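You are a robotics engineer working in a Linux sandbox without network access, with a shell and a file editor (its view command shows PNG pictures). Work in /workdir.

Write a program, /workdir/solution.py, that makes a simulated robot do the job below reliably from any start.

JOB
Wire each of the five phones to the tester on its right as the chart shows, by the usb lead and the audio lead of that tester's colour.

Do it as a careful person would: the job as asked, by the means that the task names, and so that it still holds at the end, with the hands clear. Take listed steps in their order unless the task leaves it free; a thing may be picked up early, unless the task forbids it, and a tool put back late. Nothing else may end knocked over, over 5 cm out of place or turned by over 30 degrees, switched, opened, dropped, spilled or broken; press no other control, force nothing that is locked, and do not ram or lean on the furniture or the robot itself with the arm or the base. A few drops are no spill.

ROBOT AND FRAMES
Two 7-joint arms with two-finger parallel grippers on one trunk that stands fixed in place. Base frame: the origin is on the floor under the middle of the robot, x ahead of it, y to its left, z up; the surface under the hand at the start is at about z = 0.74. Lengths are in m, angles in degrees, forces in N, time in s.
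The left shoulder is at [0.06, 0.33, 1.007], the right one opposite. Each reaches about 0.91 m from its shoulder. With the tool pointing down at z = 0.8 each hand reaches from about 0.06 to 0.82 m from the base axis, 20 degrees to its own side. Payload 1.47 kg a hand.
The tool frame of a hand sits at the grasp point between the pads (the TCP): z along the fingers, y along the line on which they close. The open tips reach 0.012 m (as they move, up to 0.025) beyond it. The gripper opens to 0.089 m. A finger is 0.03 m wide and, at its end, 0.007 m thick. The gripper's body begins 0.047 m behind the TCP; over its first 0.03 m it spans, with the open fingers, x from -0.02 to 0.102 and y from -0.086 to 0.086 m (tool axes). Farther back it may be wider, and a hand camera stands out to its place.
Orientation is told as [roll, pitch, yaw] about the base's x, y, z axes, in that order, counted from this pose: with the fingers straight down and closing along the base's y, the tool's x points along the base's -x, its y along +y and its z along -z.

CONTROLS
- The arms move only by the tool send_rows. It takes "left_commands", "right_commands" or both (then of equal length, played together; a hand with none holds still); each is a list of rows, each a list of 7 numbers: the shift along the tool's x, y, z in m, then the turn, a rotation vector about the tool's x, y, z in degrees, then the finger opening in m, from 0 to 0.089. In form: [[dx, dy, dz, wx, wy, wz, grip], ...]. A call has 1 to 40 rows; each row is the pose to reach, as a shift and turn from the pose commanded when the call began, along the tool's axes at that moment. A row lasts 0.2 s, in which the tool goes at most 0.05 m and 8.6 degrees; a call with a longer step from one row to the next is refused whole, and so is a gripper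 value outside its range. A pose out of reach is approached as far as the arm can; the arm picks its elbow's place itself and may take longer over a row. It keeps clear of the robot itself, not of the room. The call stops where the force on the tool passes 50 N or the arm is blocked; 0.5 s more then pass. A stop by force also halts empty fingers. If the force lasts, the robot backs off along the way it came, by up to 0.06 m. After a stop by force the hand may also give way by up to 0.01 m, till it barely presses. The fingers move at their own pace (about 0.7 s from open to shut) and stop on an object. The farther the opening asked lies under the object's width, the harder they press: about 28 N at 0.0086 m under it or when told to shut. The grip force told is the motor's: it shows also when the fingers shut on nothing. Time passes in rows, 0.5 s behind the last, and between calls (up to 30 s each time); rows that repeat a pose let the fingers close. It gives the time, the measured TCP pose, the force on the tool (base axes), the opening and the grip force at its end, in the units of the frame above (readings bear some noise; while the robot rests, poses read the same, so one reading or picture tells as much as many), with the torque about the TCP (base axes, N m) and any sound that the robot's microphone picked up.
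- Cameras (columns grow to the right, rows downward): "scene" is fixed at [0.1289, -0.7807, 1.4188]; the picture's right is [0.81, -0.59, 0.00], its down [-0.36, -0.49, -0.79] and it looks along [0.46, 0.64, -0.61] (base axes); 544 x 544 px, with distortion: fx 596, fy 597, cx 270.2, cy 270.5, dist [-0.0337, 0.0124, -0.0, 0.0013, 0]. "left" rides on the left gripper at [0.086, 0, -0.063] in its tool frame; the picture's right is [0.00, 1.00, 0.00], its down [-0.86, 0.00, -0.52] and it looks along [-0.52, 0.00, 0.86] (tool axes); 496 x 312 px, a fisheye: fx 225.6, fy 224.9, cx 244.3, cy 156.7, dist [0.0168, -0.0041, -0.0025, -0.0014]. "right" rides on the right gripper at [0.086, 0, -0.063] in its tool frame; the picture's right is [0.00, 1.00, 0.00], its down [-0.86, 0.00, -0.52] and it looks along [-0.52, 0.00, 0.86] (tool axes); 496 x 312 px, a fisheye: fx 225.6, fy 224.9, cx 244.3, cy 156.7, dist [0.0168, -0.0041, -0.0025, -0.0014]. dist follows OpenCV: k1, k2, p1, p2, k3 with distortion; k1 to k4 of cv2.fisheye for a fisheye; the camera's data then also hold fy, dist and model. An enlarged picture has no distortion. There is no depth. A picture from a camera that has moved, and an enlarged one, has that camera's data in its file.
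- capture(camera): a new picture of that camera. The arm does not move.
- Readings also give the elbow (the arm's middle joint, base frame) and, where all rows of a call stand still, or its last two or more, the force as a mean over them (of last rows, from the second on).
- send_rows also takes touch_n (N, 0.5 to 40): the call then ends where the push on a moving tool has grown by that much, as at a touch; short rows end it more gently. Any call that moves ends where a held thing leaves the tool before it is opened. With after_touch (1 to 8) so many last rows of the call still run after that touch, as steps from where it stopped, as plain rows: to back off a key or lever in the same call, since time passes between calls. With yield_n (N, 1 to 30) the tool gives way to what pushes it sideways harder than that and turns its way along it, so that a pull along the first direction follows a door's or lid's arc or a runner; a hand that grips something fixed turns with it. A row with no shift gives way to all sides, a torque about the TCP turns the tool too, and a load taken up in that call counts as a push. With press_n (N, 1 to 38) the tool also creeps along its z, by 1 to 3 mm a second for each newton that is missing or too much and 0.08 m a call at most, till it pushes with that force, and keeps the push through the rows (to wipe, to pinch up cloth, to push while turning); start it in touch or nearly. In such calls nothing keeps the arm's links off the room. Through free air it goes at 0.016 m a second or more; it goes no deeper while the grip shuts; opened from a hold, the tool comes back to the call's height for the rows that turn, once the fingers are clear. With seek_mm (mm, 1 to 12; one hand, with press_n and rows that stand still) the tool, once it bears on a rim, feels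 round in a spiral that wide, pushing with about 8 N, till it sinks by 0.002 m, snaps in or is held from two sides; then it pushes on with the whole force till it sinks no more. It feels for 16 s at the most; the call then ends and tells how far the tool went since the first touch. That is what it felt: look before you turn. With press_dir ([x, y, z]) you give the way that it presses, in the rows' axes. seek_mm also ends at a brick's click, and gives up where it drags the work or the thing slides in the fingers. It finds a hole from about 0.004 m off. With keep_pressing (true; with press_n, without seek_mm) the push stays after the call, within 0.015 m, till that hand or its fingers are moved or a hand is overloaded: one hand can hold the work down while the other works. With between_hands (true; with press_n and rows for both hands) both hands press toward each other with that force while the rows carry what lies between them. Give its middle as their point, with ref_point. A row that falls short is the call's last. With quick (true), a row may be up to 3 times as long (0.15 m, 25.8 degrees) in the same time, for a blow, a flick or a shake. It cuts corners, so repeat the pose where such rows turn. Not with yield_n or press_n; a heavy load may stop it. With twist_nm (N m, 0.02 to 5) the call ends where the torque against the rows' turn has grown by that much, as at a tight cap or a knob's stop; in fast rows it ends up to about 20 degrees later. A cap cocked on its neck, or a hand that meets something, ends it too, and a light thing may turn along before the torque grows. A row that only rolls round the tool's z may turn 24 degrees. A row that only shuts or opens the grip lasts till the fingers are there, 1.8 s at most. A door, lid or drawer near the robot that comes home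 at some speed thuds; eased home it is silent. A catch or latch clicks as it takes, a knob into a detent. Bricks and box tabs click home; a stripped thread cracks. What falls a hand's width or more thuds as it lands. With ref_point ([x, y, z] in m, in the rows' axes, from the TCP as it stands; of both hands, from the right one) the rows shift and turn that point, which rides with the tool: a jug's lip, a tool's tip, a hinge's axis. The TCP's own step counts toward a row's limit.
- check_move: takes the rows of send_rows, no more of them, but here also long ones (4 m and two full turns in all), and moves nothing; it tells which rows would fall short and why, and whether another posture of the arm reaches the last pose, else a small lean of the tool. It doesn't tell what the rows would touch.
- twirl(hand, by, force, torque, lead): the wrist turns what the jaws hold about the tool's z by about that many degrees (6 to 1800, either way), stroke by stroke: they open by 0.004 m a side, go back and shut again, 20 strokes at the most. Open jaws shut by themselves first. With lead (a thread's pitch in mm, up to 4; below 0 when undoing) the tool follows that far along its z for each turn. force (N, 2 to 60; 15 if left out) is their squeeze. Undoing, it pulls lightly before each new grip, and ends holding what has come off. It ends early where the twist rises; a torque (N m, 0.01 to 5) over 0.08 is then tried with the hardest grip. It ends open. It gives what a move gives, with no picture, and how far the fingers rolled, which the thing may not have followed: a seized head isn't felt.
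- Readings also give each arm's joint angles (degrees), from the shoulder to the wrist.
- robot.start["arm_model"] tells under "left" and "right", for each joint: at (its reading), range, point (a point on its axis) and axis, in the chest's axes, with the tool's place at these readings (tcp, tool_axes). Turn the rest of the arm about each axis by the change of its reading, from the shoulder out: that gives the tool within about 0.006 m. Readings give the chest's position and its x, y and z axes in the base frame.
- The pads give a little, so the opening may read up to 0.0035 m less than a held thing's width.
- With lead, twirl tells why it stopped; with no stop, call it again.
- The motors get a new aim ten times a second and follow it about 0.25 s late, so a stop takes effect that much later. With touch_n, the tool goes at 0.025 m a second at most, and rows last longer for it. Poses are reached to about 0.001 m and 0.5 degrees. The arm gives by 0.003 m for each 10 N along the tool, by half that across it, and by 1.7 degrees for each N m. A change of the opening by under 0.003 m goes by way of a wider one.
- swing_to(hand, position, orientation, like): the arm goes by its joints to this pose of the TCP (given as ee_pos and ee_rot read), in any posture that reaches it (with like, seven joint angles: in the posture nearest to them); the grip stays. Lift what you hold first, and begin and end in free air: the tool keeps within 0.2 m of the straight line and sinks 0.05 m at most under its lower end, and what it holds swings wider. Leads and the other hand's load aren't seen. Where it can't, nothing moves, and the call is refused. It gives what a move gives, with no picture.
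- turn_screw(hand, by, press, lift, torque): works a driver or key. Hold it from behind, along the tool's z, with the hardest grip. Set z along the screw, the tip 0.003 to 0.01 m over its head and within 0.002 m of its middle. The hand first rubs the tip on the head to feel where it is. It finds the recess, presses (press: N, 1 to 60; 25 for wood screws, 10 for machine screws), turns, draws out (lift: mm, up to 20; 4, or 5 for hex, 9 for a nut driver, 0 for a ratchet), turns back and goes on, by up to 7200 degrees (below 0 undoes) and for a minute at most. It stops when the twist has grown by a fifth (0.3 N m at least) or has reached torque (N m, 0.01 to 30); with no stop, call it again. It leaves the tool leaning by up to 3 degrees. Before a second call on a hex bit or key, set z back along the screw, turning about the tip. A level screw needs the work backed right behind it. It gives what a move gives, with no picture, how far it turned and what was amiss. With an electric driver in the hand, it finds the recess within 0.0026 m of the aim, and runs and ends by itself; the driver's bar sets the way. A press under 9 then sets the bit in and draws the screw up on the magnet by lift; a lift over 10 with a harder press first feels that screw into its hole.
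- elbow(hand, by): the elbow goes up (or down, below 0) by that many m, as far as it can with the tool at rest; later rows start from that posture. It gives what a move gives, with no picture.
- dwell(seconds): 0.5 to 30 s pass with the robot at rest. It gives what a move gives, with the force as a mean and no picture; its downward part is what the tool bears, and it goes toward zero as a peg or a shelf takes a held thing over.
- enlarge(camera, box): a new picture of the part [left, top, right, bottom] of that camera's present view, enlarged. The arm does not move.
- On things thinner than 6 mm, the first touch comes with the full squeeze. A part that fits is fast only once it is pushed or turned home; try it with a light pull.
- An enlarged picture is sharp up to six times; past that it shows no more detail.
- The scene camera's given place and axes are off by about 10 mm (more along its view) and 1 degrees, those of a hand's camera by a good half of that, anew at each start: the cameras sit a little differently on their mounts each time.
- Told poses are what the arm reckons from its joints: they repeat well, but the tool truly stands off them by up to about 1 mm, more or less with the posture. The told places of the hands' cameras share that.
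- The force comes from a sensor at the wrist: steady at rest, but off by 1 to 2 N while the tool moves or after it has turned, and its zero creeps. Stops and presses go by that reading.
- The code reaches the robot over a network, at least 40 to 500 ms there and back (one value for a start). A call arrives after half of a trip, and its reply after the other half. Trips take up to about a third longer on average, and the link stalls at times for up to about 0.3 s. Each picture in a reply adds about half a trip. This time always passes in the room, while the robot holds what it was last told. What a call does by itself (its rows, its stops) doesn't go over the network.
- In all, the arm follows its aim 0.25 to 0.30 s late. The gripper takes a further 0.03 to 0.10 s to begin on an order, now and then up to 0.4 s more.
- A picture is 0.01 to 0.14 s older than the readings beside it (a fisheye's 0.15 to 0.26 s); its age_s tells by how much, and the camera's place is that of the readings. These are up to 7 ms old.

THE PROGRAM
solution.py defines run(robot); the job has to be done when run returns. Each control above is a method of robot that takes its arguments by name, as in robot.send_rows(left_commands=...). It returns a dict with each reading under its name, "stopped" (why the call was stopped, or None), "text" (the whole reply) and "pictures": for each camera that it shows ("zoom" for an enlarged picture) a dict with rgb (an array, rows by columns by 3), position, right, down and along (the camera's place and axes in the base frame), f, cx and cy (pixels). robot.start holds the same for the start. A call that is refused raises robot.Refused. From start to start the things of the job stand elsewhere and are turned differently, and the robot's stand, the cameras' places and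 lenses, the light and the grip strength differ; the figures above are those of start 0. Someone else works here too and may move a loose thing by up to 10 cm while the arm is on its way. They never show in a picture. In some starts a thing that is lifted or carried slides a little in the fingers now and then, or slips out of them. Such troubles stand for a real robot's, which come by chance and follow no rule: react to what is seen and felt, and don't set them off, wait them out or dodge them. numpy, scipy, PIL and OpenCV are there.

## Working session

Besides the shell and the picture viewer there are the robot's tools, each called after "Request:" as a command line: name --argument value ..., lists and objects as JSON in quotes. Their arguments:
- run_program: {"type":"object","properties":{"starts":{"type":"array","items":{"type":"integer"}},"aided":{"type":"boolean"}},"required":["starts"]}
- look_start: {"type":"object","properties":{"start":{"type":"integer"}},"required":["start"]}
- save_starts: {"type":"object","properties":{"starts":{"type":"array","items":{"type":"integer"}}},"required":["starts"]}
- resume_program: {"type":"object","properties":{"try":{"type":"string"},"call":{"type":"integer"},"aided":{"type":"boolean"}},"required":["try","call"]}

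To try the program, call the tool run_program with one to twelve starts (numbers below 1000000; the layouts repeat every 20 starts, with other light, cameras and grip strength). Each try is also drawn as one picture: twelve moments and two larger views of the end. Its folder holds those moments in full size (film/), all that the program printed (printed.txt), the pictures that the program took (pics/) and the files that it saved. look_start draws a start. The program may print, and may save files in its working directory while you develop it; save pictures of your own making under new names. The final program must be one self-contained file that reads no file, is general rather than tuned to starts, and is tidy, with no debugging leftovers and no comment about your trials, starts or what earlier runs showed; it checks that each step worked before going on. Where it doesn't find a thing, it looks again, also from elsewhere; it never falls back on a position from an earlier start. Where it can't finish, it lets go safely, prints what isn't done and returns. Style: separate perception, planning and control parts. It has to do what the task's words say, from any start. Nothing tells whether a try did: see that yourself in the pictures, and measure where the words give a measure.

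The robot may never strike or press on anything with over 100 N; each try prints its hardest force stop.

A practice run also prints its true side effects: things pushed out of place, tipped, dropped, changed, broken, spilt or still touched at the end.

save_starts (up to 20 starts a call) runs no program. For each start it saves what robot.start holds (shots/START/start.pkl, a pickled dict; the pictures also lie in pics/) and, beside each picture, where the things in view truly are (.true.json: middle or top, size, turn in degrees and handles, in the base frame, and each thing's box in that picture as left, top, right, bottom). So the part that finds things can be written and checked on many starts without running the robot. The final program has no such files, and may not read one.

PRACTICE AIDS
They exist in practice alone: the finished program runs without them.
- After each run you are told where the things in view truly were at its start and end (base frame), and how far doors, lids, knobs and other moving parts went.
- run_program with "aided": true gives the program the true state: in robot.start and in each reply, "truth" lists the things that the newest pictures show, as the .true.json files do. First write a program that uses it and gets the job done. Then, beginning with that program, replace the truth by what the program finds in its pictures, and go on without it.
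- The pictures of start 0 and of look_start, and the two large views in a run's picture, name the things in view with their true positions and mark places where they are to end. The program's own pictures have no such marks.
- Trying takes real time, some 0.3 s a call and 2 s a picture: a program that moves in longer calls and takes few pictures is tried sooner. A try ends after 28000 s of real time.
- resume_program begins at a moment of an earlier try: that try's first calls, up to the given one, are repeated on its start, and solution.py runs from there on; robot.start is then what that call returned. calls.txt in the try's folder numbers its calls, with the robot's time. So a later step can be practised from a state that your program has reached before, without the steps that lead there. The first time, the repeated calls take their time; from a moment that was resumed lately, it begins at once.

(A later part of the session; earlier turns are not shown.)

```bash
cd /workdir; cat src/60_skills.py
```

```text
# ======================================================================================
# Control: the steps of the job
# ======================================================================================

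TOUCH_FORCE, SNAG_FORCE, PUSH_FORCE = 4, 6, 16
PARTING_HEIGHT = BODY_HEIGHT + 2.5 * MM
READY_GAP = 0.046           # between the face and a plug that is being aimed
DEEPEST_SAG = 0.014         # of a cable that lies beyond the table's edge
STEEPEST_PITCH = -27 * DEG  # of a hand before a socket
SWING_ROWS = 4              # in which a hanging lead swings to and fro
ROUNDS = 130

# For the pictures in which the rack is sought: ahead and aside of the robot, height, and pitch in degrees.
SEARCH_POSES = [(0.44, 0.25, 0.29, -10), (0.36, 0.16, 0.33, -20), (0.48, 0.32, 0.30, -10)]
# For the pictures that calibrate a hand's camera: station, distance, height, then yaw, pitch and roll in degrees.
CALIBRATION_POSES = [(1, 0.17, 0.17, 0, -10, 0), (1, 0.07, 0.07, -15, -5, 0), (1, 0.07, 0.07, 45, -5, 0),
                     (1, 0.07, 0.07, 0, -10, 18), (1, 0.07, 0.07, 0, -10, -18), (1, 0.07, 0.07, 0, -32, 0),
                     (2, 0.07, 0.06, 0, 0, 0), (1, 0.07, 0.06, 0, 0, 0)]
# For the pictures of the table: the left hand's place, height and pitch in degrees, and how far aside it looks.
SURVEY_POSES = [(-0.14 + 0.24j, 0.28, 15, (0.12, 0.37)), (-0.17 + 0.29j, 0.30, 10, (0.15, 0.46)),
                (-0.10 + 0.20j, 0.30, 20, (0.10, 0.40))]
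# For the pictures of a wired station: the hand's offset from it, and how far a plug that is home may seem to stand out
# and askew. The last look only judges, and mends nothing.
SEAT_CHECKS = [(-0.02, 1.2 * MM, 1.5 * MM), (-0.04 + 0.03j, 1.6 * MM, 1.8 * MM), (-0.03 - 0.02j, 2.0 * MM, 2.0 * MM),
               (-0.02, 2.2 * MM, None)]


class Worker:
    """Carries out the steps that the planner picks, and checks each of them."""

    def __init__(self, robot):
        self.body = Body(robot)
        self.hands = list(self.body.hands.values())
        self.progress = self.arms = None

    # ---- Getting one's bearings

    def set_up(self):
        """Finds the rack and calibrates the hands' cameras on its sockets, from one place or another."""
        views = []
        for ahead, aside, height, pitch in SEARCH_POSES:
            for hand in self.hands:
                hand.use_frame(Frame(NOMINAL_TABLE_Z * UP), np.zeros(6))
                hand.opening = WIDE_OPEN
            self.rise({hand: pose_at(complex(ahead, hand.sign * aside), height, pitch=pitch * DEG) for hand in self.hands})
            views += [hand.look() for hand in self.hands]
            found = find_rack(views) or find_rack(views[-2:])
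            log('rack', found)  #DBG
            if found and self.calibrate_on(*found):
                return
        raise Setback("the rack of stations is not to be seen")

    def calibrate_on(self, rack, colours):
        sockets, shots = sockets_of(colours), []
        for hand in self.hands:
            hand.use_frame(rack, hand.mount_error)
        for station, distance, height, *angles in CALIBRATION_POSES:
            yaw, pitch, roll = np.radians(angles)
            middles = {hand: 1j * hand.sign * station * STATION_PITCH for hand in self.hands}
            self.body.travel({hand: pose_at(middle - distance * heading(hand.sign * yaw), height,
                                            hand.sign * yaw, pitch, hand.sign * roll) for hand, middle in middles.items()})
            shots += [(hand.side, hand.look_at(above(middle + np.array([-0.08j, 0.08j]), SOCKET_HEIGHT)).picture,
                       [socket for socket in sockets if abs(socket.left - middle.imag) < 0.07])
                      for hand, middle in middles.items()]
        fitted = calibrate(rack, shots)
        log('cal', fitted and [(f.origin, round(f.yaw / DEG, 2), e) for f, e in fitted.values()])  #DBG
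        save('cal', (rack, shots, fitted))  #DBG
        if fitted:
            self.progress, self.arms = Progress(sockets), [Arm(side, fitted["left"][0]) for side in SIDES]
            for hand in self.hands:
                hand.use_frame(*fitted[hand.side])
        return bool(fitted)

    # ---- Looking and getting about

    def rise(self, goals):
        """Takes the hands to poses high over the table, where the arms can be put in order."""
        for hand in self.hands:
            if hand.pose[2] > 0.24:
                hand.mend_posture()
        self.body.travel(goals)

    def approach(self, hand, goal):
        """Brings one empty hand to its work while the other gets out of its way."""
        other, = (other for other in self.hands if other is not hand)
        aside = pose_at(under(other.frame.from_base([0.42, other.sign * 0.44, 0])), 0.3, yaw=other.sign * 20 * DEG)
        if hand not in self.body.travel({hand: goal, other: aside}):
            raise Setback("the hand did not get to its place")

    def survey(self, variant):
        """Looks at the whole table from above, with both hands."""
        place, height, pitch, asides = SURVEY_POSES[variant % len(SURVEY_POSES)]
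        for hand in self.hands:
            hand.opening = WIDE_OPEN if hand.pose[2] > 0.055 else hand.opening
        self.body.travel({hand: pose_at(complex(place.real, hand.sign * place.imag), height, pitch=pitch * DEG)
                          for hand in self.hands})
        views = [hand.look_at(above(lattice([-0.37, 0], [hand.sign * aside]), 0)) for hand in self.hands for aside in asides]
        for hand in self.hands:
            if hand.pose[2] > 0.24:
                hand.mend_posture()
        half_width = max(asides) + 0.19
        save('survey', (views, set(self.progress.seated), half_width))  #DBG
        return Table(views, Grid(complex(-0.41, -half_width), complex(-0.004, half_width), 0.8 * MM))

    def look_closely(self, hand, pose, height, expected=()):
        """Hovers over a pose with open fingers and looks at what lies there."""
        place, yaw = under(pose), pose[5]
        hand.opening = 0.06
        self.approach(hand, raised(pose, HOVER_HEIGHT))
        view = hand.look_at(above(place + lattice([-0.05, 0.045], [-0.045, 0.045]) * heading(yaw), 0))
        low, high = place - 0.06 - 0.06j, place + 0.06 + 0.06j
        save('close', (view, low, high, height, set(self.progress.seated)))  #DBG
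        return Table([view], Grid(low, complex(min(high.real, -0.004), high.imag), 0.4 * MM), height, expected)

    def check_seats(self, sockets):
        """Gives those of the sockets in which a plug is seated."""
        stations = [[socket for socket in sockets if socket.colour == colour] for colour in COLOURS]
        return {socket for station in stations if station for socket in self.check_station(station)}

    def check_station(self, sockets):
        """Looks at sockets of one station from above, and again from elsewhere while one looks wrong.
        Plugs that stand out or askew are pressed home. Gives the sockets in which one is seated."""
        arm, doubtful = max(self.arms, key=lambda arm: arm.outwards(1j * sockets[0].left)), sockets
        for offset, longest_gap, widest_skew in SEAT_CHECKS:
            try:
                errors = self.look_at_seats(arm, doubtful, offset)
                doubtful = [socket for socket in doubtful if socket not in errors or errors[socket][0] > longest_gap]
                for socket, (gap, skew) in errors.items():
                    if widest_skew and (gap > longest_gap or abs(skew) > widest_skew):
                        doubtful = sockets
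                        self.press_home(arm, socket, max(gap, 0), skew * (abs(skew) > widest_skew))
            except Setback as e:
                log('SETBACK seat', e)  #DBG
                self.let_go()
            if not doubtful:
                break
        return set(sockets) - set(doubtful)

    def look_at_seats(self, arm, sockets, offset):
        """The gap and the skew of the plug in each of the sockets that has one."""
        hand, middle = self.body.hands[arm.side], 1j * np.mean([socket.left for socket in sockets])
        self.approach(hand, pose_at(middle + offset, 0.13))
        view = hand.look_at(above(middle + lattice([-0.04], [-0.08, 0.08]), SOCKET_HEIGHT))
        save('seat', (view, sockets))  #DBG
        log('gaps', sockets[0].colour, [(s.kind, e and '%.1f/%.1f' % (e[0] * 1e3, e[1] * 1e3)) for s in sockets for e in [seat_error(view, s)]])  #DBG
        return {socket: error for socket in sockets if (error := seat_error(view, socket))}

    # ---- Taking and letting go

    def take(self, hand, grasp, depth=4 * MM):
        """Goes down round a thing, to the grasp's height or till the fingers feel the table, and shuts
        them; gives its width. Fingers that land on its edge try again, opened wider."""
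        def sink():
            hand.go(grasp.pose(grasp.height or -depth), speed=0.01, smoothing=1, touch_n=TOUCH_FORCE)

        def is_above(height):
            return hand.measured_pose()[2] > grasp.pose(height)[2]

        if self.come_down(hand, grasp) if grasp.entry is None else self.part_cables(hand, grasp):
            sink()
        if is_above(4.5 * MM) and not is_above(0.015):
            hand.go(raised(hand.pose, hand.pose[2] + 4 * MM), smoothing=1)
            hand.grip(grasp.opening + 9 * MM)
            sink()
        if is_above(6.5 * MM):
            raise Setback("the fingers did not get down to the table")
        return hand.grip(0.0)

    def come_down(self, hand, grasp):
        """Brings open fingers down round a thing, to just over the table; tells whether they got there."""
        near, low = grasp.pose(0.02), grasp.pose(0.008)
        hand.opening = grasp.opening
        return self.body.play({hand: np.vstack([along_legs([hand.pose, raised(near, 0.05), near], speed=0.08),
                                                along_legs([near, low], speed=0.04)])})

    def part_cables(self, hand, grasp):
        """Brings shut fingers down beside raised cables and over a plug, and opens them there, so that
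        no cable gets between them; tells whether they got there."""
        beside = replace(grasp, place=grasp.entry).pose(PARTING_HEIGHT)
        hand.opening = 1 * MM
        if not hand.go(raised(beside, 0.05), speed=0.06, rest=1):
            return False
        if not hand.go(beside, speed=0.025, smoothing=1, touch_n=TOUCH_FORCE):
            hand.go(raised(hand.pose, hand.pose[2] + 2 * MM), smoothing=1)
        hand.go(raised(grasp.pose(0), hand.pose[2]), speed=0.025, smoothing=1, touch_n=TOUCH_FORCE)
        hand.grip(grasp.opening)
        return True

    def carry(self, hand, *waypoints):
        """Moves what a hand holds, gently enough that a snagged cable pulls no plug out."""
        width = hand.width
        if hand.pose[2] < 5 * MM:
            hand.go(raised(hand.pose, 7 * MM), speed=0.03, smoothing=1)
        if hand.width < 0.6 * width or not hand.go(*waypoints, speed=0.05, smoothing=1, rest=1, touch_n=SNAG_FORCE):
            raise Setback("the lead is caught or has slipped")
        if hand.width < 0.6 * width:
            raise Setback("the lead has slipped")

    def put_down(self, hand):
        """Lowers to the table what a hand holds, opens the fingers and raises them. A cable may cling
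        to a finger, so then they open wider as soon as they are above the other cables."""
        holds_cable = 0.8 * MM < hand.width < 4 * MM
        if hand.width > 0.8 * MM and hand.pose[2] > 7 * MM:
            hand.go(raised(hand.pose, 6 * MM if holds_cable else 2 * MM), touch_n=TOUCH_FORCE)
        if holds_cable:
            hand.grip(hand.width + 5 * MM, raised(hand.pose, max(hand.pose[2], 0.016)))
        self.release(hand, 0.03 if holds_cable else 5 * MM)

    def release(self, hand, play=5 * MM):
        hand.grip(hand.width + play, raised(hand.pose, max(hand.pose[2], HOVER_HEIGHT)))

    def let_go(self):
        """Ends whatever the hands were doing; what they hold is put down clear of the rack."""
        for hand in self.hands:
            if hand.opening == 0:
                if hand.pose[2] > 0.02 and hand.pose[0] > -0.06:
                    hand.go(advanced(hand.pose, -0.06 - hand.pose[0]), speed=0.04)
                self.put_down(hand)
            elif hand.pose[2] < 0.055:
                hand.go(raised(hand.pose, HOVER_HEIGHT))

    # ---- Moving a lead

    def move(self, step):
        hand, grasp = self.body.hands[step.arm.side], step.grasp
        table = self.look_closely(hand, grasp.pose(0), CABLE_RADIUS)
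        shift = find_cable_again(table, step.end.socket.colour, step.piece)
        log('move', short(step), 'grasp', cmm(grasp.place), round(grasp.yaw / DEG), 'open %.1f' % (grasp.opening * 1000), grasp.height, 'shift', shift is not None and cmm(shift), 'landing', cmm(step.landing))  #DBG
        if shift is None:
            raise Setback("the lead is no longer where it was")
        width = self.take(hand, replace(grasp, place=grasp.place + shift), depth=DEEPEST_SAG)
        if not 0.27 * step.width < width < step.width + 1.1 * MM:
            raise Setback("the fingers did not get just that lead")
        self.carry(hand, *step.way)
        if step.flight and not hand.go(*step.flight, speed=0.14, smoothing=SWING_ROWS):
            raise Setback("the lead has slipped")
        self.put_down(hand)

    # ---- Plugging in

    def plug_in(self, step):
        hand, socket = self.body.hands[step.arm.side], step.end.socket
        reach = self.take_plug(hand, step)
        ready = advanced(np.append(socket.point - reach, [0, hand.pose[4], 0]), -READY_GAP + 0.1 * hand.pose[4])
        self.carry(hand, raised(hand.pose, CARRY_HEIGHT), raised(ready, CARRY_HEIGHT), ready)
        home = self.aim(hand, socket, reach)
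        snapped = home is not None and self.push_home(hand, socket, home)
        if not snapped and hand.width > 6 * MM:
            hand.go(advanced(hand.pose, ready[0] - hand.pose[0]), speed=0.04)
            self.carry(hand, raised(hand.pose, CARRY_HEIGHT), pose_at(step.refuge - GRASP_BACK / 3, CARRY_HEIGHT, 0, hand.pose[4]))
            raise Setback("the plug did not go in")
        self.release(hand)
        if not snapped and not self.check_seats([socket]):
            raise Setback("the plug has slipped")

    def take_plug(self, hand, step):
        """Finds the plug again and takes it; gives the way from the finger tips to the front of its body."""
        plug, socket, record = step.end.plug, step.end.socket, self.progress.records[step.end.socket.key]
        pose = pose_at(plug.at(plug.length / 2 - GRASP_BACK), 0, *step.arm.way_to_hold(plug, socket))
        table = self.look_closely(hand, pose, BODY_HEIGHT / 2, [plug])
        alike = [seen for seen in table.plugs(plug.colour) if abs(seen.middle - plug.middle) < 0.015
                 or seen.unlikeness(socket.kind) < plug.unlikeness(socket.kind) + 2]
        log('close', short(step), 'was', cmm(plug.middle), round(plug.yaw / DEG), [(cmm(p.middle), round(p.yaw / DEG), '%.1fx%.1f m%.2f' % (p.length * 1e3, p.width * 1e3, p.misfit)) for p in table.plugs(plug.colour)])  #DBG
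        if not alike:
            raise Setback("the plug is no longer where it was")
        plug = min(alike, key=lambda seen: abs(seen.middle - plug.middle) / 0.01 + seen.unlikeness(socket.kind))
        hold, room = step.arm.way_to_hold(plug, socket), Room(table, self.progress.seated)
        grasp = hold and plug_grasp(plug, hold[0], room)[1]
        if not grasp:
            raise Setback("the plug cannot be taken as it lies")
        if len(record.setbacks) % 2 == 0:
            grasp = parting_grasp(plug, grasp, socket, room)
        grasp = replace(grasp, pitch=hold[1])
        log('grasp', 'open %.1f' % (grasp.opening * 1000), grasp.height, np.round(np.degrees(hold)), '' if grasp.entry is None else 'PART %.0f' % (1000 * ((grasp.entry - grasp.place) / heading(grasp.yaw)).imag))  #DBG
        width = self.take(hand, grasp)
        on_its_side = abs(width - BODY_HEIGHT) < 1.1 * MM
        if on_its_side and socket.kind != "audio":
            self.tip_over(hand, step.refuge, (-1) ** record.steps)
            raise Setback("the plug lay on its side")
        if not on_its_side and abs(width - PLUGS[socket.kind].width) > 1.1 * MM:
            raise Setback("the fingers did not get just the plug")
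        tips, height = hand.measured_pose(), PLUGS[socket.kind].width if on_its_side else BODY_HEIGHT
        if grasp.entry is not None:
            self.carry(hand, replace(grasp, place=grasp.way_out).pose(7 * MM))
        return np.array([((plug.front - under(tips)) / heading(plug.yaw)).real, 0, height / 2 - tips[2]])

    def tip_over(self, hand, place, way):
        """Lets a plug that is held on its side down aslant, to the left or the right, so that it comes to lie flat."""
        aslant = pose_at(place, 0.032, hand.sign * 5 * DEG, roll=way * 40 * DEG)
        self.carry(hand, raised(hand.pose, CARRY_HEIGHT), raised(aslant, CARRY_HEIGHT), aslant)
        hand.grip(0.025, pose_at(place, HOVER_HEIGHT))

    def aim(self, hand, socket, reach):
        """Looks at a held plug and its socket; gives the pose at which it will be home and level,
        or None if it is not in the fingers as it should be."""
        pitch = hand.pose[4]
        hand.pose = hand.measured_pose()
        front = hand.pose[:3] + reach
        view = hand.look_at([*above(under(front) + lattice([-0.04], [-0.015, 0.015]), front[2]), socket.point + 0.014 * UP])
        save('held', (view, None, socket, front))  #DBG
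        held = find_held_plug(view, socket, front)
        if held is None:
            return None
        contrast, mouth = find_socket(view, socket, 3 * MM)
        log('held', 'reach', mm(reach), 'plug', mm(held[0] - front), 'droop %.1f' % (held[1] / DEG), 'mouth', contrast > LEAST_CONTRAST and mm(mouth - socket.point))  #DBG
        front, droop = held
        if droop < -9 * DEG:    # it looks that long when a cable lies across its pin
            return None
        tilt = max(-droop, STEEPEST_PITCH - pitch) if abs(droop) > 2.5 * DEG else 0
        target = above(1j * (mouth[1] if contrast > LEAST_CONTRAST else socket.left), SOCKET_HEIGHT)
        return np.append(target - turn(pitch=tilt) @ (front - hand.pose[:3]), [0, pitch + tilt, 0])

    def push(self, hand, home, *lead_in):
        """Pushes on towards a pose and a little beyond; tells whether the plug snapped in."""
        start = [hand.pose, *lead_in]
        path = along_legs([start[-1], advanced(home, 7 * MM)], 0.01, smoothing=1)
        self.body.play({hand: np.vstack([along_legs(start, 0.025, smoothing=1), path]) if lead_in else path}, touch_n=PUSH_FORCE)
        log('push', self.body.heard("snap"), mm(hand.measured_pose() - home))  #DBG
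        return self.body.heard("snap")

    def seek(self, hand, home):
        """Feels round for the mouth with a plug that bears on the rim; tells whether it snapped in."""
        ahead = tool_frame(hand.pose)[1][0]
        self.body.play({hand: hand.pose[None]}, press_n=PUSH_FORCE, seek_mm=4, press_dir=ahead.tolist())
        hand.pose = hand.measured_pose()
        log('seek', self.body.heard("snap"), mm(hand.measured_pose() - home))  #DBG
        return self.body.heard("snap")

    def push_home(self, hand, socket, home):
        """Pushes the plug in; tells whether it snapped home. One that jams on its way is let go for a moment,
        so that its socket lines it up."""
        shape = PLUGS[socket.kind]
        entered = home[0] - 0.55 * shape.pin_length
        snapped = self.push(hand, home, advanced(home, -shape.pin_length - 5 * MM))
        if not snapped and hand.pose[0] < entered and hand.width > 6 * MM:
            snapped = self.seek(hand, home)
        for _ in range(2):
            if not snapped and hand.pose[0] > entered and hand.width > 6 * MM:
                hand.go(advanced(hand.measured_pose(), -1.5 * MM), smoothing=1)
                hand.grip(hand.width + 3 * MM, np.append(hand.pose[0] - 2 * MM, home[1:]))
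                snapped = hand.grip(0.0) > 6 * MM and self.push(hand, home)
        hand.go(hand.measured_pose(), smoothing=1)
        return snapped

    def press_home(self, arm, socket, gap, skew):
        """Takes a plug that is not quite home, lines it up and pushes it on. If one that stood out straight
        does not snap, it is drawn out, which frees a cable that may be pinched before it, and put in again."""
        hand, pitch = self.body.hands[arm.side], min(arm.pitches_at(socket), key=abs, default=0.0)
        home = pose_at(1j * socket.left - GRASP_BACK - 4 * MM, SOCKET_HEIGHT - 3 * MM, 0, pitch)
        left, right = (max(side * 1.2 * skew + MM, 2.5 * MM) for side in (1, -1))
        round_it = pose_at(under(home) - gap + 0.5j * (left - right), home[2], 0, pitch)
        hand.opening = PLUGS[socket.kind].width + left + right
        self.approach(hand, raised(round_it, HOVER_HEIGHT))
        hand.go(round_it, rest=1, touch_n=TOUCH_FORCE)
        if hand.measured_pose()[2] < home[2] + 2 * MM:
            hand.go(advanced(home, -gap), speed=0.02, smoothing=1, touch_n=SNAG_FORCE)
            if hand.grip(0.0) > 6 * MM and not self.push(hand, home) and not skew:
                hand.go(advanced(home, -READY_GAP), speed=0.02, smoothing=1, rest=3)
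                if not self.push_home(hand, socket, home):
                    raise Setback("the plug did not go in again")
            hand.go(hand.measured_pose(), smoothing=1)
        self.release(hand)

    # ---- The whole job

    def attempt(self, step):
        """Carries out a step; tells whether it worked."""
        try:
            self.move(step) if isinstance(step, Move) else self.plug_in(step)
        except Setback as setback:
            log('SETBACK', short(step), setback)  #DBG
            self.let_go()
            return False
        return True

    def work(self):
        self.set_up()
        vain_looks = 0
        for _ in range(ROUNDS):
            step = Planner(self.survey(vain_looks), self.progress, self.arms).next_step()
            if step:
                worked = self.attempt(step)
                self.progress.note(step, worked)
            if self.body.pop_heard:
                self.body.pop_heard = False
                log('POP')  #DBG
                wired = [socket for socket in self.progress.sockets if socket in self.progress.seated]
                self.progress.seated = self.check_seats(wired)
            vain_looks = 0 if step else vain_looks + 1
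            if not self.progress.open_sockets or vain_looks == len(SURVEY_POSES):
                believed, self.progress.seated = self.progress.seated, self.check_seats(self.progress.sockets)
                if self.progress.seated == believed or not self.progress.open_sockets:
                    break
                vain_looks = 0

    def withdraw(self):
        self.let_go()
        self.body.travel({hand: pose_at(under(hand.frame.from_base([0.42, hand.sign * 0.28, 0])), 0.3, hand.sign * 10 * DEG)
                          for hand in self.hands})


def run(robot):
    worker = Worker(robot)
    for part in (worker.work, worker.withdraw):
        try:
            part()
        except (Setback, robot.Refused) as trouble:
            print(f"Broke off: {trouble}.")
    if worker.progress is None:
        print("Not done: no lead is plugged in.")
    else:
        print("\n".join(f"Not done: {socket}." for socket in worker.progress.open_sockets) or "All plugs are seated.")
```

```bash
cd /workdir; tail -150 runs/035_start180/log.txt | cut -c1-220
```

```text
    r 1461.9 9 [-69.3 -278.6 75.0 0.0 0.0 10.8] err [-0.1 -1.2 -0.2 0.1 0.1 -0.2] F [0.  0.1 0.1] w 60.0 [ -73   57   87  121  -62   71 -148] e1.16   
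    l 1461.9 9 [-180.9 482.1 300.0 0.0 0.0 20.0] err [-0.3 0.2 -0.2 0.2 0.0 -0.0] F [-0.2  0.  -0.5] w 88.8 [-113   50  126  117  -39   96 -140] e1.22   
saved close 48 wall 1899
close pup/r was (-63.3,-277.4) 11 [('(-62.3,-277.1)', 10, '23.5x13.2 m0.18')]
grasp open 22.2 None [10.  0.] 
    r 1464.6 8 [-68.5 -278.2 8.0 0.0 0.0 10.3] err [0.5 0.0 -0.3 -0.3 -0.2 0.2] F [-0.1  0.   0.1] w 22.1 [ -68   61   78  122  -70   65 -144] e1.14   
    r 1466.8 7 [-68.5 -278.2 -4.0 0.0 0.0 10.3] err [0.2 0.2 3.1 -0.2 -0.1 0.2] F [ 0.  -0.2  0.7] w 22.1 [ -68   61   76  122  -71   64 -144] e1.14 stopped in row 7 (right hand): the force on the tool changed by as much
    r 1468.1 2 [-68.3 -278.1 -0.9 -0.2 -0.1 10.5] err [-0.1 0.1 0.0 0.0 0.0 0.0] F [-0.1 -0.2  0.3] w 14.4 [ -68   61   76  122  -71   64 -144] e1.14   
SETBACK pup/r the fingers did not get just the plug
    r 1470.2 6 [-68.3 -278.1 75.0 -0.2 -0.1 10.5] err [0.0 -0.5 -0.3 0.0 -0.1 0.0] F [ 0.2 -0.1 -0.1] w 18.7 [ -72   56   86  121  -62   70 -148] e1.17   
    l 1472.7 9 [-140.0 240.0 280.0 0.0 15.0 0.0] err [0.0 -0.5 -0.4 0.0 0.2 -0.0] F [-0.1  0.4 -0.4] w 88.8 [ -60   30   94   98  -20   97 -142] e1.26   
    r 1472.7 9 [-140.0 -240.0 280.0 0.0 15.0 0.0] err [-0.1 -0.5 -0.1 0.1 0.0 -0.0] F [ 0.4 -0.3  0.1] w 88.8 [ -70   43  104  100  -32  104 -142] e1.23   
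swung left [-59.9, 29.5, 93.9, 98.3, -20.3, 96.7, -142.2] [-57.2, 40.9, 99.6, 97.4, -29.3, 101.2, -134.0] [0.204, 0.458, 1.2341] 1474.8 None
saved survey 49 wall 1912
leads [('pu', [('(-62.9,-277.0)', 11)])]
offers pup/r:-11.8 pup/rb:0.5
    r 1479.5 9 [-69.1 -278.2 75.0 0.0 0.0 10.9] err [0.0 -0.3 -0.2 0.1 0.0 0.3] F [ 0.1 -0.1  0.1] w 60.0 [ -72   56   86  121  -62   70 -149] e1.17   
    l 1479.5 9 [-180.9 482.1 300.0 0.0 0.0 20.0] err [-0.4 0.1 0.1 0.1 0.0 -0.0] F [ 0.1  0.  -0.6] w 88.8 [-107   57  126  117  -44  102 -135] e1.19   
saved close 49 wall 1918
close pup/r was (-62.9,-277.0) 11 [('(-62.4,-276.8)', 10, '23.6x13.2 m0.18')]
grasp open 22.2 None [10.  0.] 
    r 1482.3 8 [-68.5 -277.9 8.0 0.0 0.0 10.5] err [0.3 0.4 0.9 -0.1 0.1 -0.1] F [ 0.  -0.2  0.4] w 22.1 [ -68   60   77  122  -69   65 -145] e1.14   
    r 1484.5 7 [-68.5 -277.9 -4.0 0.0 0.0 10.5] err [0.7 0.2 3.0 -0.1 0.1 -0.1] F [ 0.1 -0.3  0.2] w 22.1 [ -67   60   76  122  -70   64 -145] e1.14 stopped in row 7 (right hand): the force on the tool changed by as much
    r 1486.0 2 [-67.8 -277.8 -1.0 -0.1 0.1 10.4] err [0.0 0.0 0.1 0.0 0.0 0.0] F [-0.1  0.  -0.1] w 14.4 [ -67   60   76  122  -70   64 -145] e1.14   
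SETBACK pup/r the fingers did not get just the plug
    r 1488.1 6 [-67.8 -277.8 75.0 -0.1 0.1 10.4] err [-0.4 0.2 0.3 0.0 -0.1 0.0] F [ 0.   0.  -0.4] w 18.7 [ -72   55   86  121  -61   70 -148] e1.17   
    l 1490.6 9 [-140.0 240.0 280.0 0.0 15.0 0.0] err [0.1 0.0 -0.2 0.0 -0.2 0.1] F [-0.3 -0.1  0. ] w 88.8 [ -58   40  100   98  -29  101 -134] e1.24   
    r 1490.6 9 [-140.0 -240.0 280.0 0.0 15.0 0.0] err [-0.9 0.8 -0.3 0.2 -0.2 0.1] F [ 0.  -0.1 -0.1] w 88.8 [ -71   42  104  101  -32  103 -142] e1.23   
saved survey 50 wall 1932
leads [('pu', [('(-63.3,-277.0)', 11)])]
offers pup/r:-7.8 pup/rb:0.4
    r 1495.9 9 [-69.4 -278.2 75.0 0.0 0.0 11.2] err [-0.6 -1.2 0.4 -0.4 0.3 0.2] F [-0.1  0.1 -0.1] w 60.0 [ -72   56   86  121  -61   71 -149] e1.17   
    l 1495.9 9 [-180.9 482.1 300.0 0.0 0.0 20.0] err [0.0 -0.0 0.0 0.2 0.1 -0.1] F [ 0.1 -0.4 -0.1] w 88.8 [-107   57  126  116  -44  101 -135] e1.19   
saved close 50 wall 1936
close pup/r was (-63.3,-277.0) 11 [('(-62.7,-276.6)', 11, '23.5x13.3 m0.18')]
grasp open 22.3 None [11.  0.] 
    r 1498.7 8 [-68.8 -277.8 8.0 0.0 0.0 10.5] err [0.5 -0.1 -0.2 0.3 -0.2 -0.4] F [ 0.1 -0.2 -0.1] w 22.1 [ -68   59   76  122  -68   63 -145] e1.15   
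    r 1500.8 7 [-68.8 -277.8 -4.0 0.0 0.0 10.5] err [0.8 0.1 3.1 0.3 -0.2 -0.4] F [-0.1  0.  -0.1] w 22.1 [ -68   60   75  122  -69   62 -145] e1.14 stopped in row 7 (right hand): the force on the tool changed by as much
    r 1502.1 2 [-68.0 -277.7 -0.9 0.3 -0.2 10.2] err [-0.1 0.1 0.1 0.0 0.0 0.0] F [-0.4 -0.2 -0.3] w 14.4 [ -68   60   75  122  -69   62 -145] e1.14   
SETBACK pup/r the fingers did not get just the plug
    r 1504.2 6 [-68.0 -277.7 75.0 0.3 -0.2 10.2] err [-0.5 -0.2 -0.2 0.0 -0.1 0.0] F [ 0.1 -0.1 -0.3] w 19.2 [ -72   54   85  121  -60   68 -149] e1.18   
    l 1506.6 9 [-140.0 240.0 280.0 0.0 15.0 0.0] err [0.5 -0.6 -0.3 0.1 0.0 0.2] F [-0.1 -0.1 -0.6] w 88.8 [ -58   40   99   98  -29  101 -135] e1.24   
    r 1506.6 9 [-140.0 -240.0 280.0 0.0 15.0 0.0] err [-0.6 0.3 0.1 -0.1 0.1 0.2] F [ 0.5 -0.3 -0.2] w 88.8 [ -71   41  103  100  -31  103 -143] e1.24   
saved survey 51 wall 1950
leads [('pu', [('(-63.3,-276.6)', 11)])]
offers pup/r:-3.4 pup/rb:0.1
    r 1511.9 9 [-69.4 -277.8 75.0 0.0 0.0 11.4] err [0.4 0.0 -0.2 0.0 -0.2 -0.3] F [ 0.2  0.3 -0.2] w 60.0 [ -72   54   85  122  -60   69 -149] e1.18   
    l 1511.9 9 [-180.9 482.1 300.0 0.0 0.0 20.0] err [0.2 0.4 0.1 -0.2 -0.1 -0.2] F [-0.3 -0.5 -0.1] w 88.8 [-107   57  126  117  -44  101 -135] e1.19   
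saved close 51 wall 1955
close pup/r was (-63.3,-276.6) 11 [('(-62.4,-276.7)', 11, '23.5x13.3 m0.18')]
grasp open 28.3 0.003 [11.  0.] PART 0
    r 1514.2 5 [-68.4 -278.9 50.0 0.0 0.0 11.1] err [0.3 0.2 -0.1 -0.1 -0.2 0.0] F [0.2 0.3 0.1] w 0.0 [ -71   55   82  122  -63   66 -148] e1.17   
    r 1516.4 8 [-68.4 -278.9 10.1 0.0 0.0 11.1] err [0.2 0.0 -0.3 -0.1 0.0 0.4] F [-0.1  0.1 -0.1] w 0.0 [ -68   58   76  122  -68   63 -147] e1.15   
    r 1517.3 1 [-68.3 -279.4 10.1 0.0 0.0 11.1] err [0.2 0.2 0.1 -0.1 -0.1 0.4] F [ 0.1  0.2 -0.1] w 0.0 [ -68   58   76  122  -68   63 -147] e1.15   
    r 1518.8 2 [-68.3 -279.4 10.1 0.0 0.0 11.1] err [0.2 0.2 0.1 -0.1 -0.1 0.4] F [ 0.1 -0.1  0. ] w 28.1 [ -68   58   76  122  -68   63 -147] e1.15   
    r 1520.3 4 [-68.3 -279.4 3.0 0.0 0.0 11.1] err [0.5 0.2 0.4 0.0 -0.1 0.4] F [0.3 0.1 0.3] w 28.1 [ -68   59   76  122  -69   63 -146] e1.15   
    r 1521.7 2 [-68.3 -279.4 3.0 0.0 0.0 11.1] err [0.3 0.2 -0.5 0.0 -0.1 0.4] F [0.1 0.2 0.3] w 13.7 [ -68   59   75  122  -69   63 -146] e1.15   
SETBACK pup/r the fingers did not get just the plug
    r 1524.2 6 [-68.3 -279.4 75.0 0.0 0.0 11.1] err [0.5 -0.6 0.5 0.0 -0.1 0.4] F [ 0.1  0.2 -0.2] w 18.5 [ -72   55   86  121  -60   69 -150] e1.17   
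    l 1526.7 9 [-140.0 240.0 280.0 0.0 15.0 0.0] err [0.5 0.1 -0.6 0.0 0.1 0.4] F [-0.5 -0.2 -0.4] w 88.8 [ -58   39   99   98  -28  100 -135] e1.24   
    r 1526.7 9 [-140.0 -240.0 280.0 0.0 15.0 0.0] err [0.6 -0.2 0.2 -0.1 0.2 0.2] F [ 0.1 -0.3 -0.2] w 88.3 [ -71   41  103  100  -31  103 -144] e1.24   
saved survey 52 wall 1971
leads [('pu', [('(-60.3,-277.5)', 13)])]
offers pup/r:0.2 pup/rb:1.5
    r 1531.9 9 [-66.3 -278.9 75.0 0.0 0.0 13.2] err [0.5 0.4 -0.1 -0.1 0.0 0.0] F [-0.1  0.   0. ] w 59.5 [ -72   55   85  120  -61   70 -151] e1.17   
    l 1531.9 9 [-180.9 482.1 300.0 0.0 0.0 20.0] err [1.0 0.0 0.5 0.0 -0.1 -0.2] F [ 0.2 -0.2 -0.6] w 88.8 [-108   56  126  116  -43  100 -136] e1.20   
saved close 52 wall 1976
close pup/r was (-60.3,-277.5) 13 [('(-59.8,-277.4)', 13, '23.6x13.2 m0.16')]
grasp open 22.2 None [13.  0.] 
    r 1534.7 8 [-65.8 -278.8 8.0 0.0 0.0 13.1] err [-0.4 -0.0 -0.2 0.2 -0.1 0.2] F [0.1 0.  0.3] w 22.3 [ -68   58   76  122  -68   63 -149] e1.15   
    r 1536.9 7 [-65.8 -278.8 -4.0 0.0 0.0 13.1] err [-0.3 -0.4 3.0 0.2 -0.1 0.2] F [-0.1  0.   0.2] w 22.3 [ -67   59   74  122  -69   62 -148] e1.15 stopped in row 7 (right hand): the force on the tool changed by as muc
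    r 1538.2 2 [-66.1 -279.2 -1.0 0.2 -0.1 13.3] err [-0.1 0.0 0.1 0.0 0.0 0.0] F [ 0.1 -0.3  0.2] w 14.4 [ -67   59   75  122  -69   62 -148] e1.15   
SETBACK pup/r the fingers did not get just the plug
    r 1540.3 6 [-66.1 -279.2 75.0 0.2 -0.1 13.3] err [0.6 0.1 0.0 0.0 -0.1 0.0] F [ 0.1 -0.3 -0.2] w 18.7 [ -72   54   85  121  -59   68 -152] e1.18   
    l 1542.8 9 [-140.0 240.0 280.0 0.0 15.0 0.0] err [-0.0 0.0 0.6 0.0 -0.1 -0.0] F [-0.3 -0.5 -0.4] w 88.8 [ -58   39   99   98  -28  100 -136] e1.24   
    r 1542.8 9 [-140.0 -240.0 280.0 0.0 15.0 0.0] err [0.4 1.2 0.0 -0.1 0.0 -0.1] F [ 0.1 -0.1 -0.2] w 88.8 [ -71   40  103  100  -30  102 -144] e1.24   
saved survey 53 wall 1989
leads [('pu', [('(-60.5,-277.3)', 14)])]
offers pup/rb:1.4 pup/r:4.2
    r 1548.4 9 [-66.2 -280.2 75.0 0.0 0.0 13.6] err [-0.1 -0.4 -0.3 0.0 -0.2 -0.1] F [0.  0.2 0.1] w 59.5 [ -72   54   85  121  -60   68 -152] e1.18   
    l 1548.4 9 [-180.9 482.1 300.0 0.0 0.0 20.0] err [-0.5 -0.4 -0.6 0.2 0.4 0.1] F [ 0.1 -0.7  0. ] w 88.8 [-108   56  125  116  -43  100 -136] e1.20   
saved close 53 wall 1995
move pup/rb grasp (-66.2,-280.2) 14 open 18.3 None shift (0.0,0.0) landing (-80.0,-308.0)
    r 1551.0 8 [-66.2 -280.2 8.0 0.0 0.0 13.6] err [0.1 0.2 -0.2 0.0 0.1 0.1] F [0.  0.  0.2] w 18.5 [ -68   58   76  122  -67   63 -149] e1.15   
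    r 1553.1 12 [-66.2 -280.2 -14.0 0.0 0.0 13.6] err [-0.4 0.0 13.1 0.0 0.1 0.2] F [ 0.1 -0.2  0.4] w 18.5 [ -67   58   74  122  -68   62 -149] e1.15 stopped in row 7 (right hand): the force on the tool changed by as mu
    r 1554.4 2 [-66.6 -280.2 -0.9 0.0 0.1 13.8] err [-0.1 0.0 -0.1 0.0 -0.1 0.0] F [ 0.  -0.1  0. ] w 14.4 [ -67   58   74  122  -68   62 -149] e1.15   
SETBACK pup/rb the fingers did not get just that lead
    r 1556.5 6 [-66.6 -280.2 75.0 0.0 0.1 13.8] err [0.4 0.5 -0.1 -0.1 -0.1 0.0] F [-0.1 -0.2 -0.1] w 18.7 [ -72   53   84  121  -59   68 -153] e1.18   
    l 1559.0 9 [-140.0 240.0 280.0 0.0 15.0 0.0] err [-0.1 0.2 0.5 0.1 0.0 -0.0] F [0.  0.2 0. ] w 88.8 [ -58   38   98   98  -27  100 -136] e1.24   
    r 1559.0 9 [-140.0 -240.0 280.0 0.0 15.0 0.0] err [1.1 0.3 0.0 0.2 0.1 0.2] F [ 0.1 -0.1 -0.2] w 88.8 [ -71   40  102  100  -30  102 -144] e1.24   
saved survey 54 wall 2006
leads [('pu', [('(-59.5,-278.4)', 14)])]
offers 
    l 1563.7 5 [-170.0 290.0 300.0 0.0 10.0 0.0] err [0.2 0.3 -0.1 -0.1 -0.1 0.1] F [ 0.3  0.1 -0.3] w 88.8 [ -78   42  116  108  -30  100 -137] e1.24   
    r 1563.7 5 [-170.0 -290.0 300.0 0.0 10.0 0.0] err [-0.3 -0.0 0.3 -0.5 0.1 -0.3] F [0.2 0.1 0.1] w 88.8 [ -89   45  118  108  -34  103 -145] e1.23   
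saved survey 55 wall 2014
leads [('pu', [('(-59.7,-278.0)', 15)])]
offers 
    l 1567.7 6 [-100.0 200.0 300.0 0.0 20.0 0.0] err [-0.2 -0.3 -0.5 -0.2 -0.1 0.1] F [-0.1  0.  -0.5] w 88.8 [ -32   41   80   75  -26  110 -136] e1.22   
    r 1567.7 6 [-100.0 -200.0 300.0 0.0 20.0 0.0] err [-0.7 0.4 0.1 0.3 -0.2 -0.0] F [ 0.4 -0.1 -0.1] w 88.8 [ -47   40   86   80  -28  111 -144] e1.23   
saved survey 56 wall 2019
leads [('pu', [('(-60.1,-278.6)', 14)])]
offers 
    l 1573.0 9 [-20.0 317.4 130.0 0.0 0.0 0.0] err [-0.6 0.7 0.1 0.0 0.4 -0.0] F [-0.2  0.  -0.1] w 88.8 [ -58   45   80  107  -47   71 -143] e1.21   
    r 1573.0 9 [-182.1 -397.9 300.0 0.0 0.0 -20.0] err [1.2 -0.3 -0.1 -0.2 0.3 0.4] F [ 0.   0.4 -0.2] w 88.8 [-112   51  125  117  -40   97 -139] e1.21   
saved seat 1 wall 2024
gaps red [('small', '0.1/-0.2'), ('wide', '-0.1/-0.8'), ('audio', '0.1/-0.2'), ('audio', '-0.4/-0.6')]
    l 1575.9 7 [-20.0 159.5 130.0 0.0 0.0 0.0] err [0.2 -0.3 -0.6 0.1 -0.2 -0.1] F [-0.4 -0.3 -0.2] w 88.8 [ -33   47   73   98  -48   72 -128] e1.20   
    r 1575.9 7 [-182.1 -397.9 300.0 0.0 0.0 -20.0] err [0.3 -0.1 0.7 0.2 -0.3 -0.1] F [-0.1  0.3 -0.1] w 88.8 [-112   52  126  117  -40   97 -139] e1.21   
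saved seat 2 wall 2027
gaps yellow [('small', '0.6/-0.2'), ('wide', '0.2/-0.5'), ('audio', '0.6/-0.1'), ('audio', '0.1/-0.3')]
    r 1580.2 14 [-20.0 1.5 130.0 0.0 0.0 0.0] err [-0.5 -0.3 -0.9 0.1 0.0 -0.0] F [ 0.3  0.2 -0.1] w 88.8 [ -17   47   65   89  -44   73 -126] e1.19   
    l 1580.2 14 [-180.9 482.1 300.0 0.0 0.0 20.0] err [-0.6 -0.3 0.8 0.1 -0.1 0.1] F [ 0.2  0.  -0.2] w 88.8 [-111   52  126  117  -41   98 -138] e1.21   
saved seat 3 wall 2030
gaps green [('small', '-0.6/0.5'), ('wide', '-0.5/-0.3'), ('audio', '-0.4/0.1'), ('audio', '-0.1/-0.6')]
    r 1583.0 7 [-20.0 -156.6 130.0 0.0 0.0 0.0] err [-0.4 0.1 0.7 -0.2 0.0 0.2] F [-0.2  0.3  0. ] w 88.8 [ -45   41   73  105  -43   68 -138] e1.22   
    l 1583.0 7 [-180.9 482.1 300.0 0.0 0.0 20.0] err [0.0 0.3 0.1 0.1 -0.1 0.1] F [0.3 0.  0. ] w 88.8 [-111   52  126  117  -41   97 -138] e1.21   
saved seat 4 wall 2033
gaps blue [('small', '0.2/-0.5'), ('wide', '0.5/-6.2'), ('audio', '0.2/0.1'), ('audio', '0.2/-0.2')]
    r 1585.3 5 [-22.5 -187.5 75.0 0.0 0.0 0.0] err [-0.1 0.3 -0.3 0.1 0.1 -0.0] F [0.2 0.2 0. ] w 26.4 [ -47   44   69  110  -47   61 -138] e1.21   
    l 1585.3 5 [-180.9 482.1 300.0 0.0 0.0 20.0] err [-0.1 0.2 0.1 -0.2 0.3 0.1] F [ 0.  -0.3 -0.1] w 88.8 [-111   52  125  117  -40   98 -138] e1.21   
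    r 1587.9 4 [-22.5 -187.5 32.8 0.0 0.0 0.0] err [-0.1 0.2 0.0 0.1 0.1 -0.0] F [-0.1 -0.1  0.1] w 26.4 [ -44   47   64  111  -51   57 -136] e1.19   
    r 1588.7 1 [-22.5 -184.5 32.8 0.0 0.0 0.0] err [0.1 -0.5 0.0 0.0 0.1 -0.0] F [-0.3 -0.8 -0.2] w 26.4 [ -44   47   64  110  -51   57 -136] e1.19   
    r 1590.0 2 [-22.5 -184.5 32.8 0.0 0.0 0.0] err [0.1 -0.4 -0.1 0.0 0.1 -0.0] F [-0.6 -0.4 -0.1] w 16.1 [ -44   47   64  110  -51   57 -136] e1.19   
    r 1591.5 4 [-15.0 -184.5 32.8 0.0 0.0 0.0] err [-4.2 -0.1 0.1 -0.2 0.6 -0.0] F [-8.8 -1.9  3.4] w 16.1 [ -43   48   63  109  -51   58 -136] e1.19   
push False [2.8 -0.1 0.1 -0.2 0.6 -0.0]
    r 1592.4 1 [-19.2 -184.6 32.9 -0.2 0.6 -0.0] err [0.0 0.0 0.0 0.0 0.0 0.0] F [-0.3 -0.3  0.2] w 16.1 [ -43   47   63  109  -51   58 -136] e1.19   
    r 1594.0 4 [-19.2 -184.6 75.0 -0.2 0.6 -0.0] err [0.3 0.4 -0.1 0.1 0.0 0.0] F [ 0.2  0.1 -0.3] w 20.9 [ -46   44   68  108  -47   63 -138] e1.20   
    r 1595.7 5 [-40.0 -126.6 130.0 0.0 0.0 0.0] err [0.1 -0.1 0.6 0.0 -0.1 -0.0] F [ 0.1 -0.1 -0.1] w 20.9 [ -44   39   74  108  -42   67 -134] e1.23   
    l 1595.7 5 [-180.9 482.1 300.0 0.0 0.0 20.0] err [-0.1 0.4 0.1 0.1 -0.1 0.1] F [-0.2  0.  -0.8] w 88.8 [-111   52  126  117  -41   98 -138] e1.21   
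saved seat 5 wall 2043
gaps blue [('small', '0.4/-0.5'), ('wide', '-0.1/-0.1'), ('audio', '0.1/0.1'), ('audio', '-0.6/-0.1')]
    r 1598.7 8 [-20.0 -314.6 130.0 0.0 0.0 0.0] err [0.2 -0.1 -0.3 0.1 -0.1 -0.0] F [ 0.3  0.3 -0.1] w 20.9 [ -66   40   76  109  -43   67 -154] e1.22   
    l 1598.7 8 [-180.9 482.1 300.0 0.0 0.0 20.0] err [0.4 -1.4 -0.1 0.1 -0.1 0.1] F [ 0.3  0.2 -0.5] w 88.8 [-111   52  126  117  -41   97 -138] e1.21   
saved seat 6 wall 2045
gaps purple [('small', None), ('wide', '-0.5/0.2'), ('audio', '0.2/0.5'), ('audio', '-0.1/0.1')]
    r 1601.0 5 [-40.0 -253.7 130.0 0.0 0.0 0.0] err [0.3 0.1 0.0 0.0 -0.1 -0.0] F [ 0.3 -0.1  0. ] w 20.9 [ -64   38   79  113  -41   65 -147] e1.23   
    l 1601.0 5 [-180.9 482.1 300.0 0.0 0.0 20.0] err [-0.0 0.9 -0.2 0.0 0.1 -0.2] F [ 0.  -0.5 -0.2] w 88.8 [-111   52  125  117  -41   98 -139] e1.21   
saved seat 7 wall 2048
gaps purple [('small', None)]
    r 1603.0 5 [-30.0 -303.7 130.0 0.0 0.0 0.0] err [-0.6 -0.6 -0.2 -0.4 0.2 -0.0] F [ 0.4 -0.2  0. ] w 20.9 [ -67   40   78  111  -43   67 -152] e1.23   
    l 1603.0 5 [-180.9 482.1 300.0 0.0 0.0 20.0] err [-0.6 0.3 -0.3 0.0 0.1 -0.2] F [-0.1 -0.2 -0.2] w 88.8 [-111   52  125  117  -41   98 -138] e1.21   
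saved seat 8 wall 2050
gaps purple [('small', None)]
    r 1604.9 4 [-20.0 -283.7 130.0 0.0 0.0 0.0] err [0.3 1.1 0.3 0.4 0.3 -0.0] F [ 0.1 -0.1 -0.1] w 20.9 [ -63   41   77  108  -43   68 -151] e1.22   
    l 1604.9 4 [-180.9 482.1 300.0 0.0 0.0 20.0] err [0.5 -0.2 -0.2 0.0 0.1 0.3] F [ 0.4  0.1 -0.1] w 88.8 [-111   52  125  117  -41   98 -138] e1.21   
saved seat 9 wall 2052
gaps purple [('small', None)]
    l 1607.7 9 [-181.0 322.1 300.0 0.0 0.0 10.0] err [-0.1 -0.3 0.6 -0.3 -0.1 -0.0] F [-0.4 -0.4 -0.1] w 88.8 [ -99   44  130  121  -32   91 -130] e1.24   
    r 1607.7 9 [-182.0 -237.9 300.0 0.0 0.0 -10.0] err [-1.2 -0.6 -1.0 0.0 -0.3 0.2] F [ 0.3  0.2 -0.2] w 20.9 [-104   41  132  122  -30   89 -134] e1.25   
```

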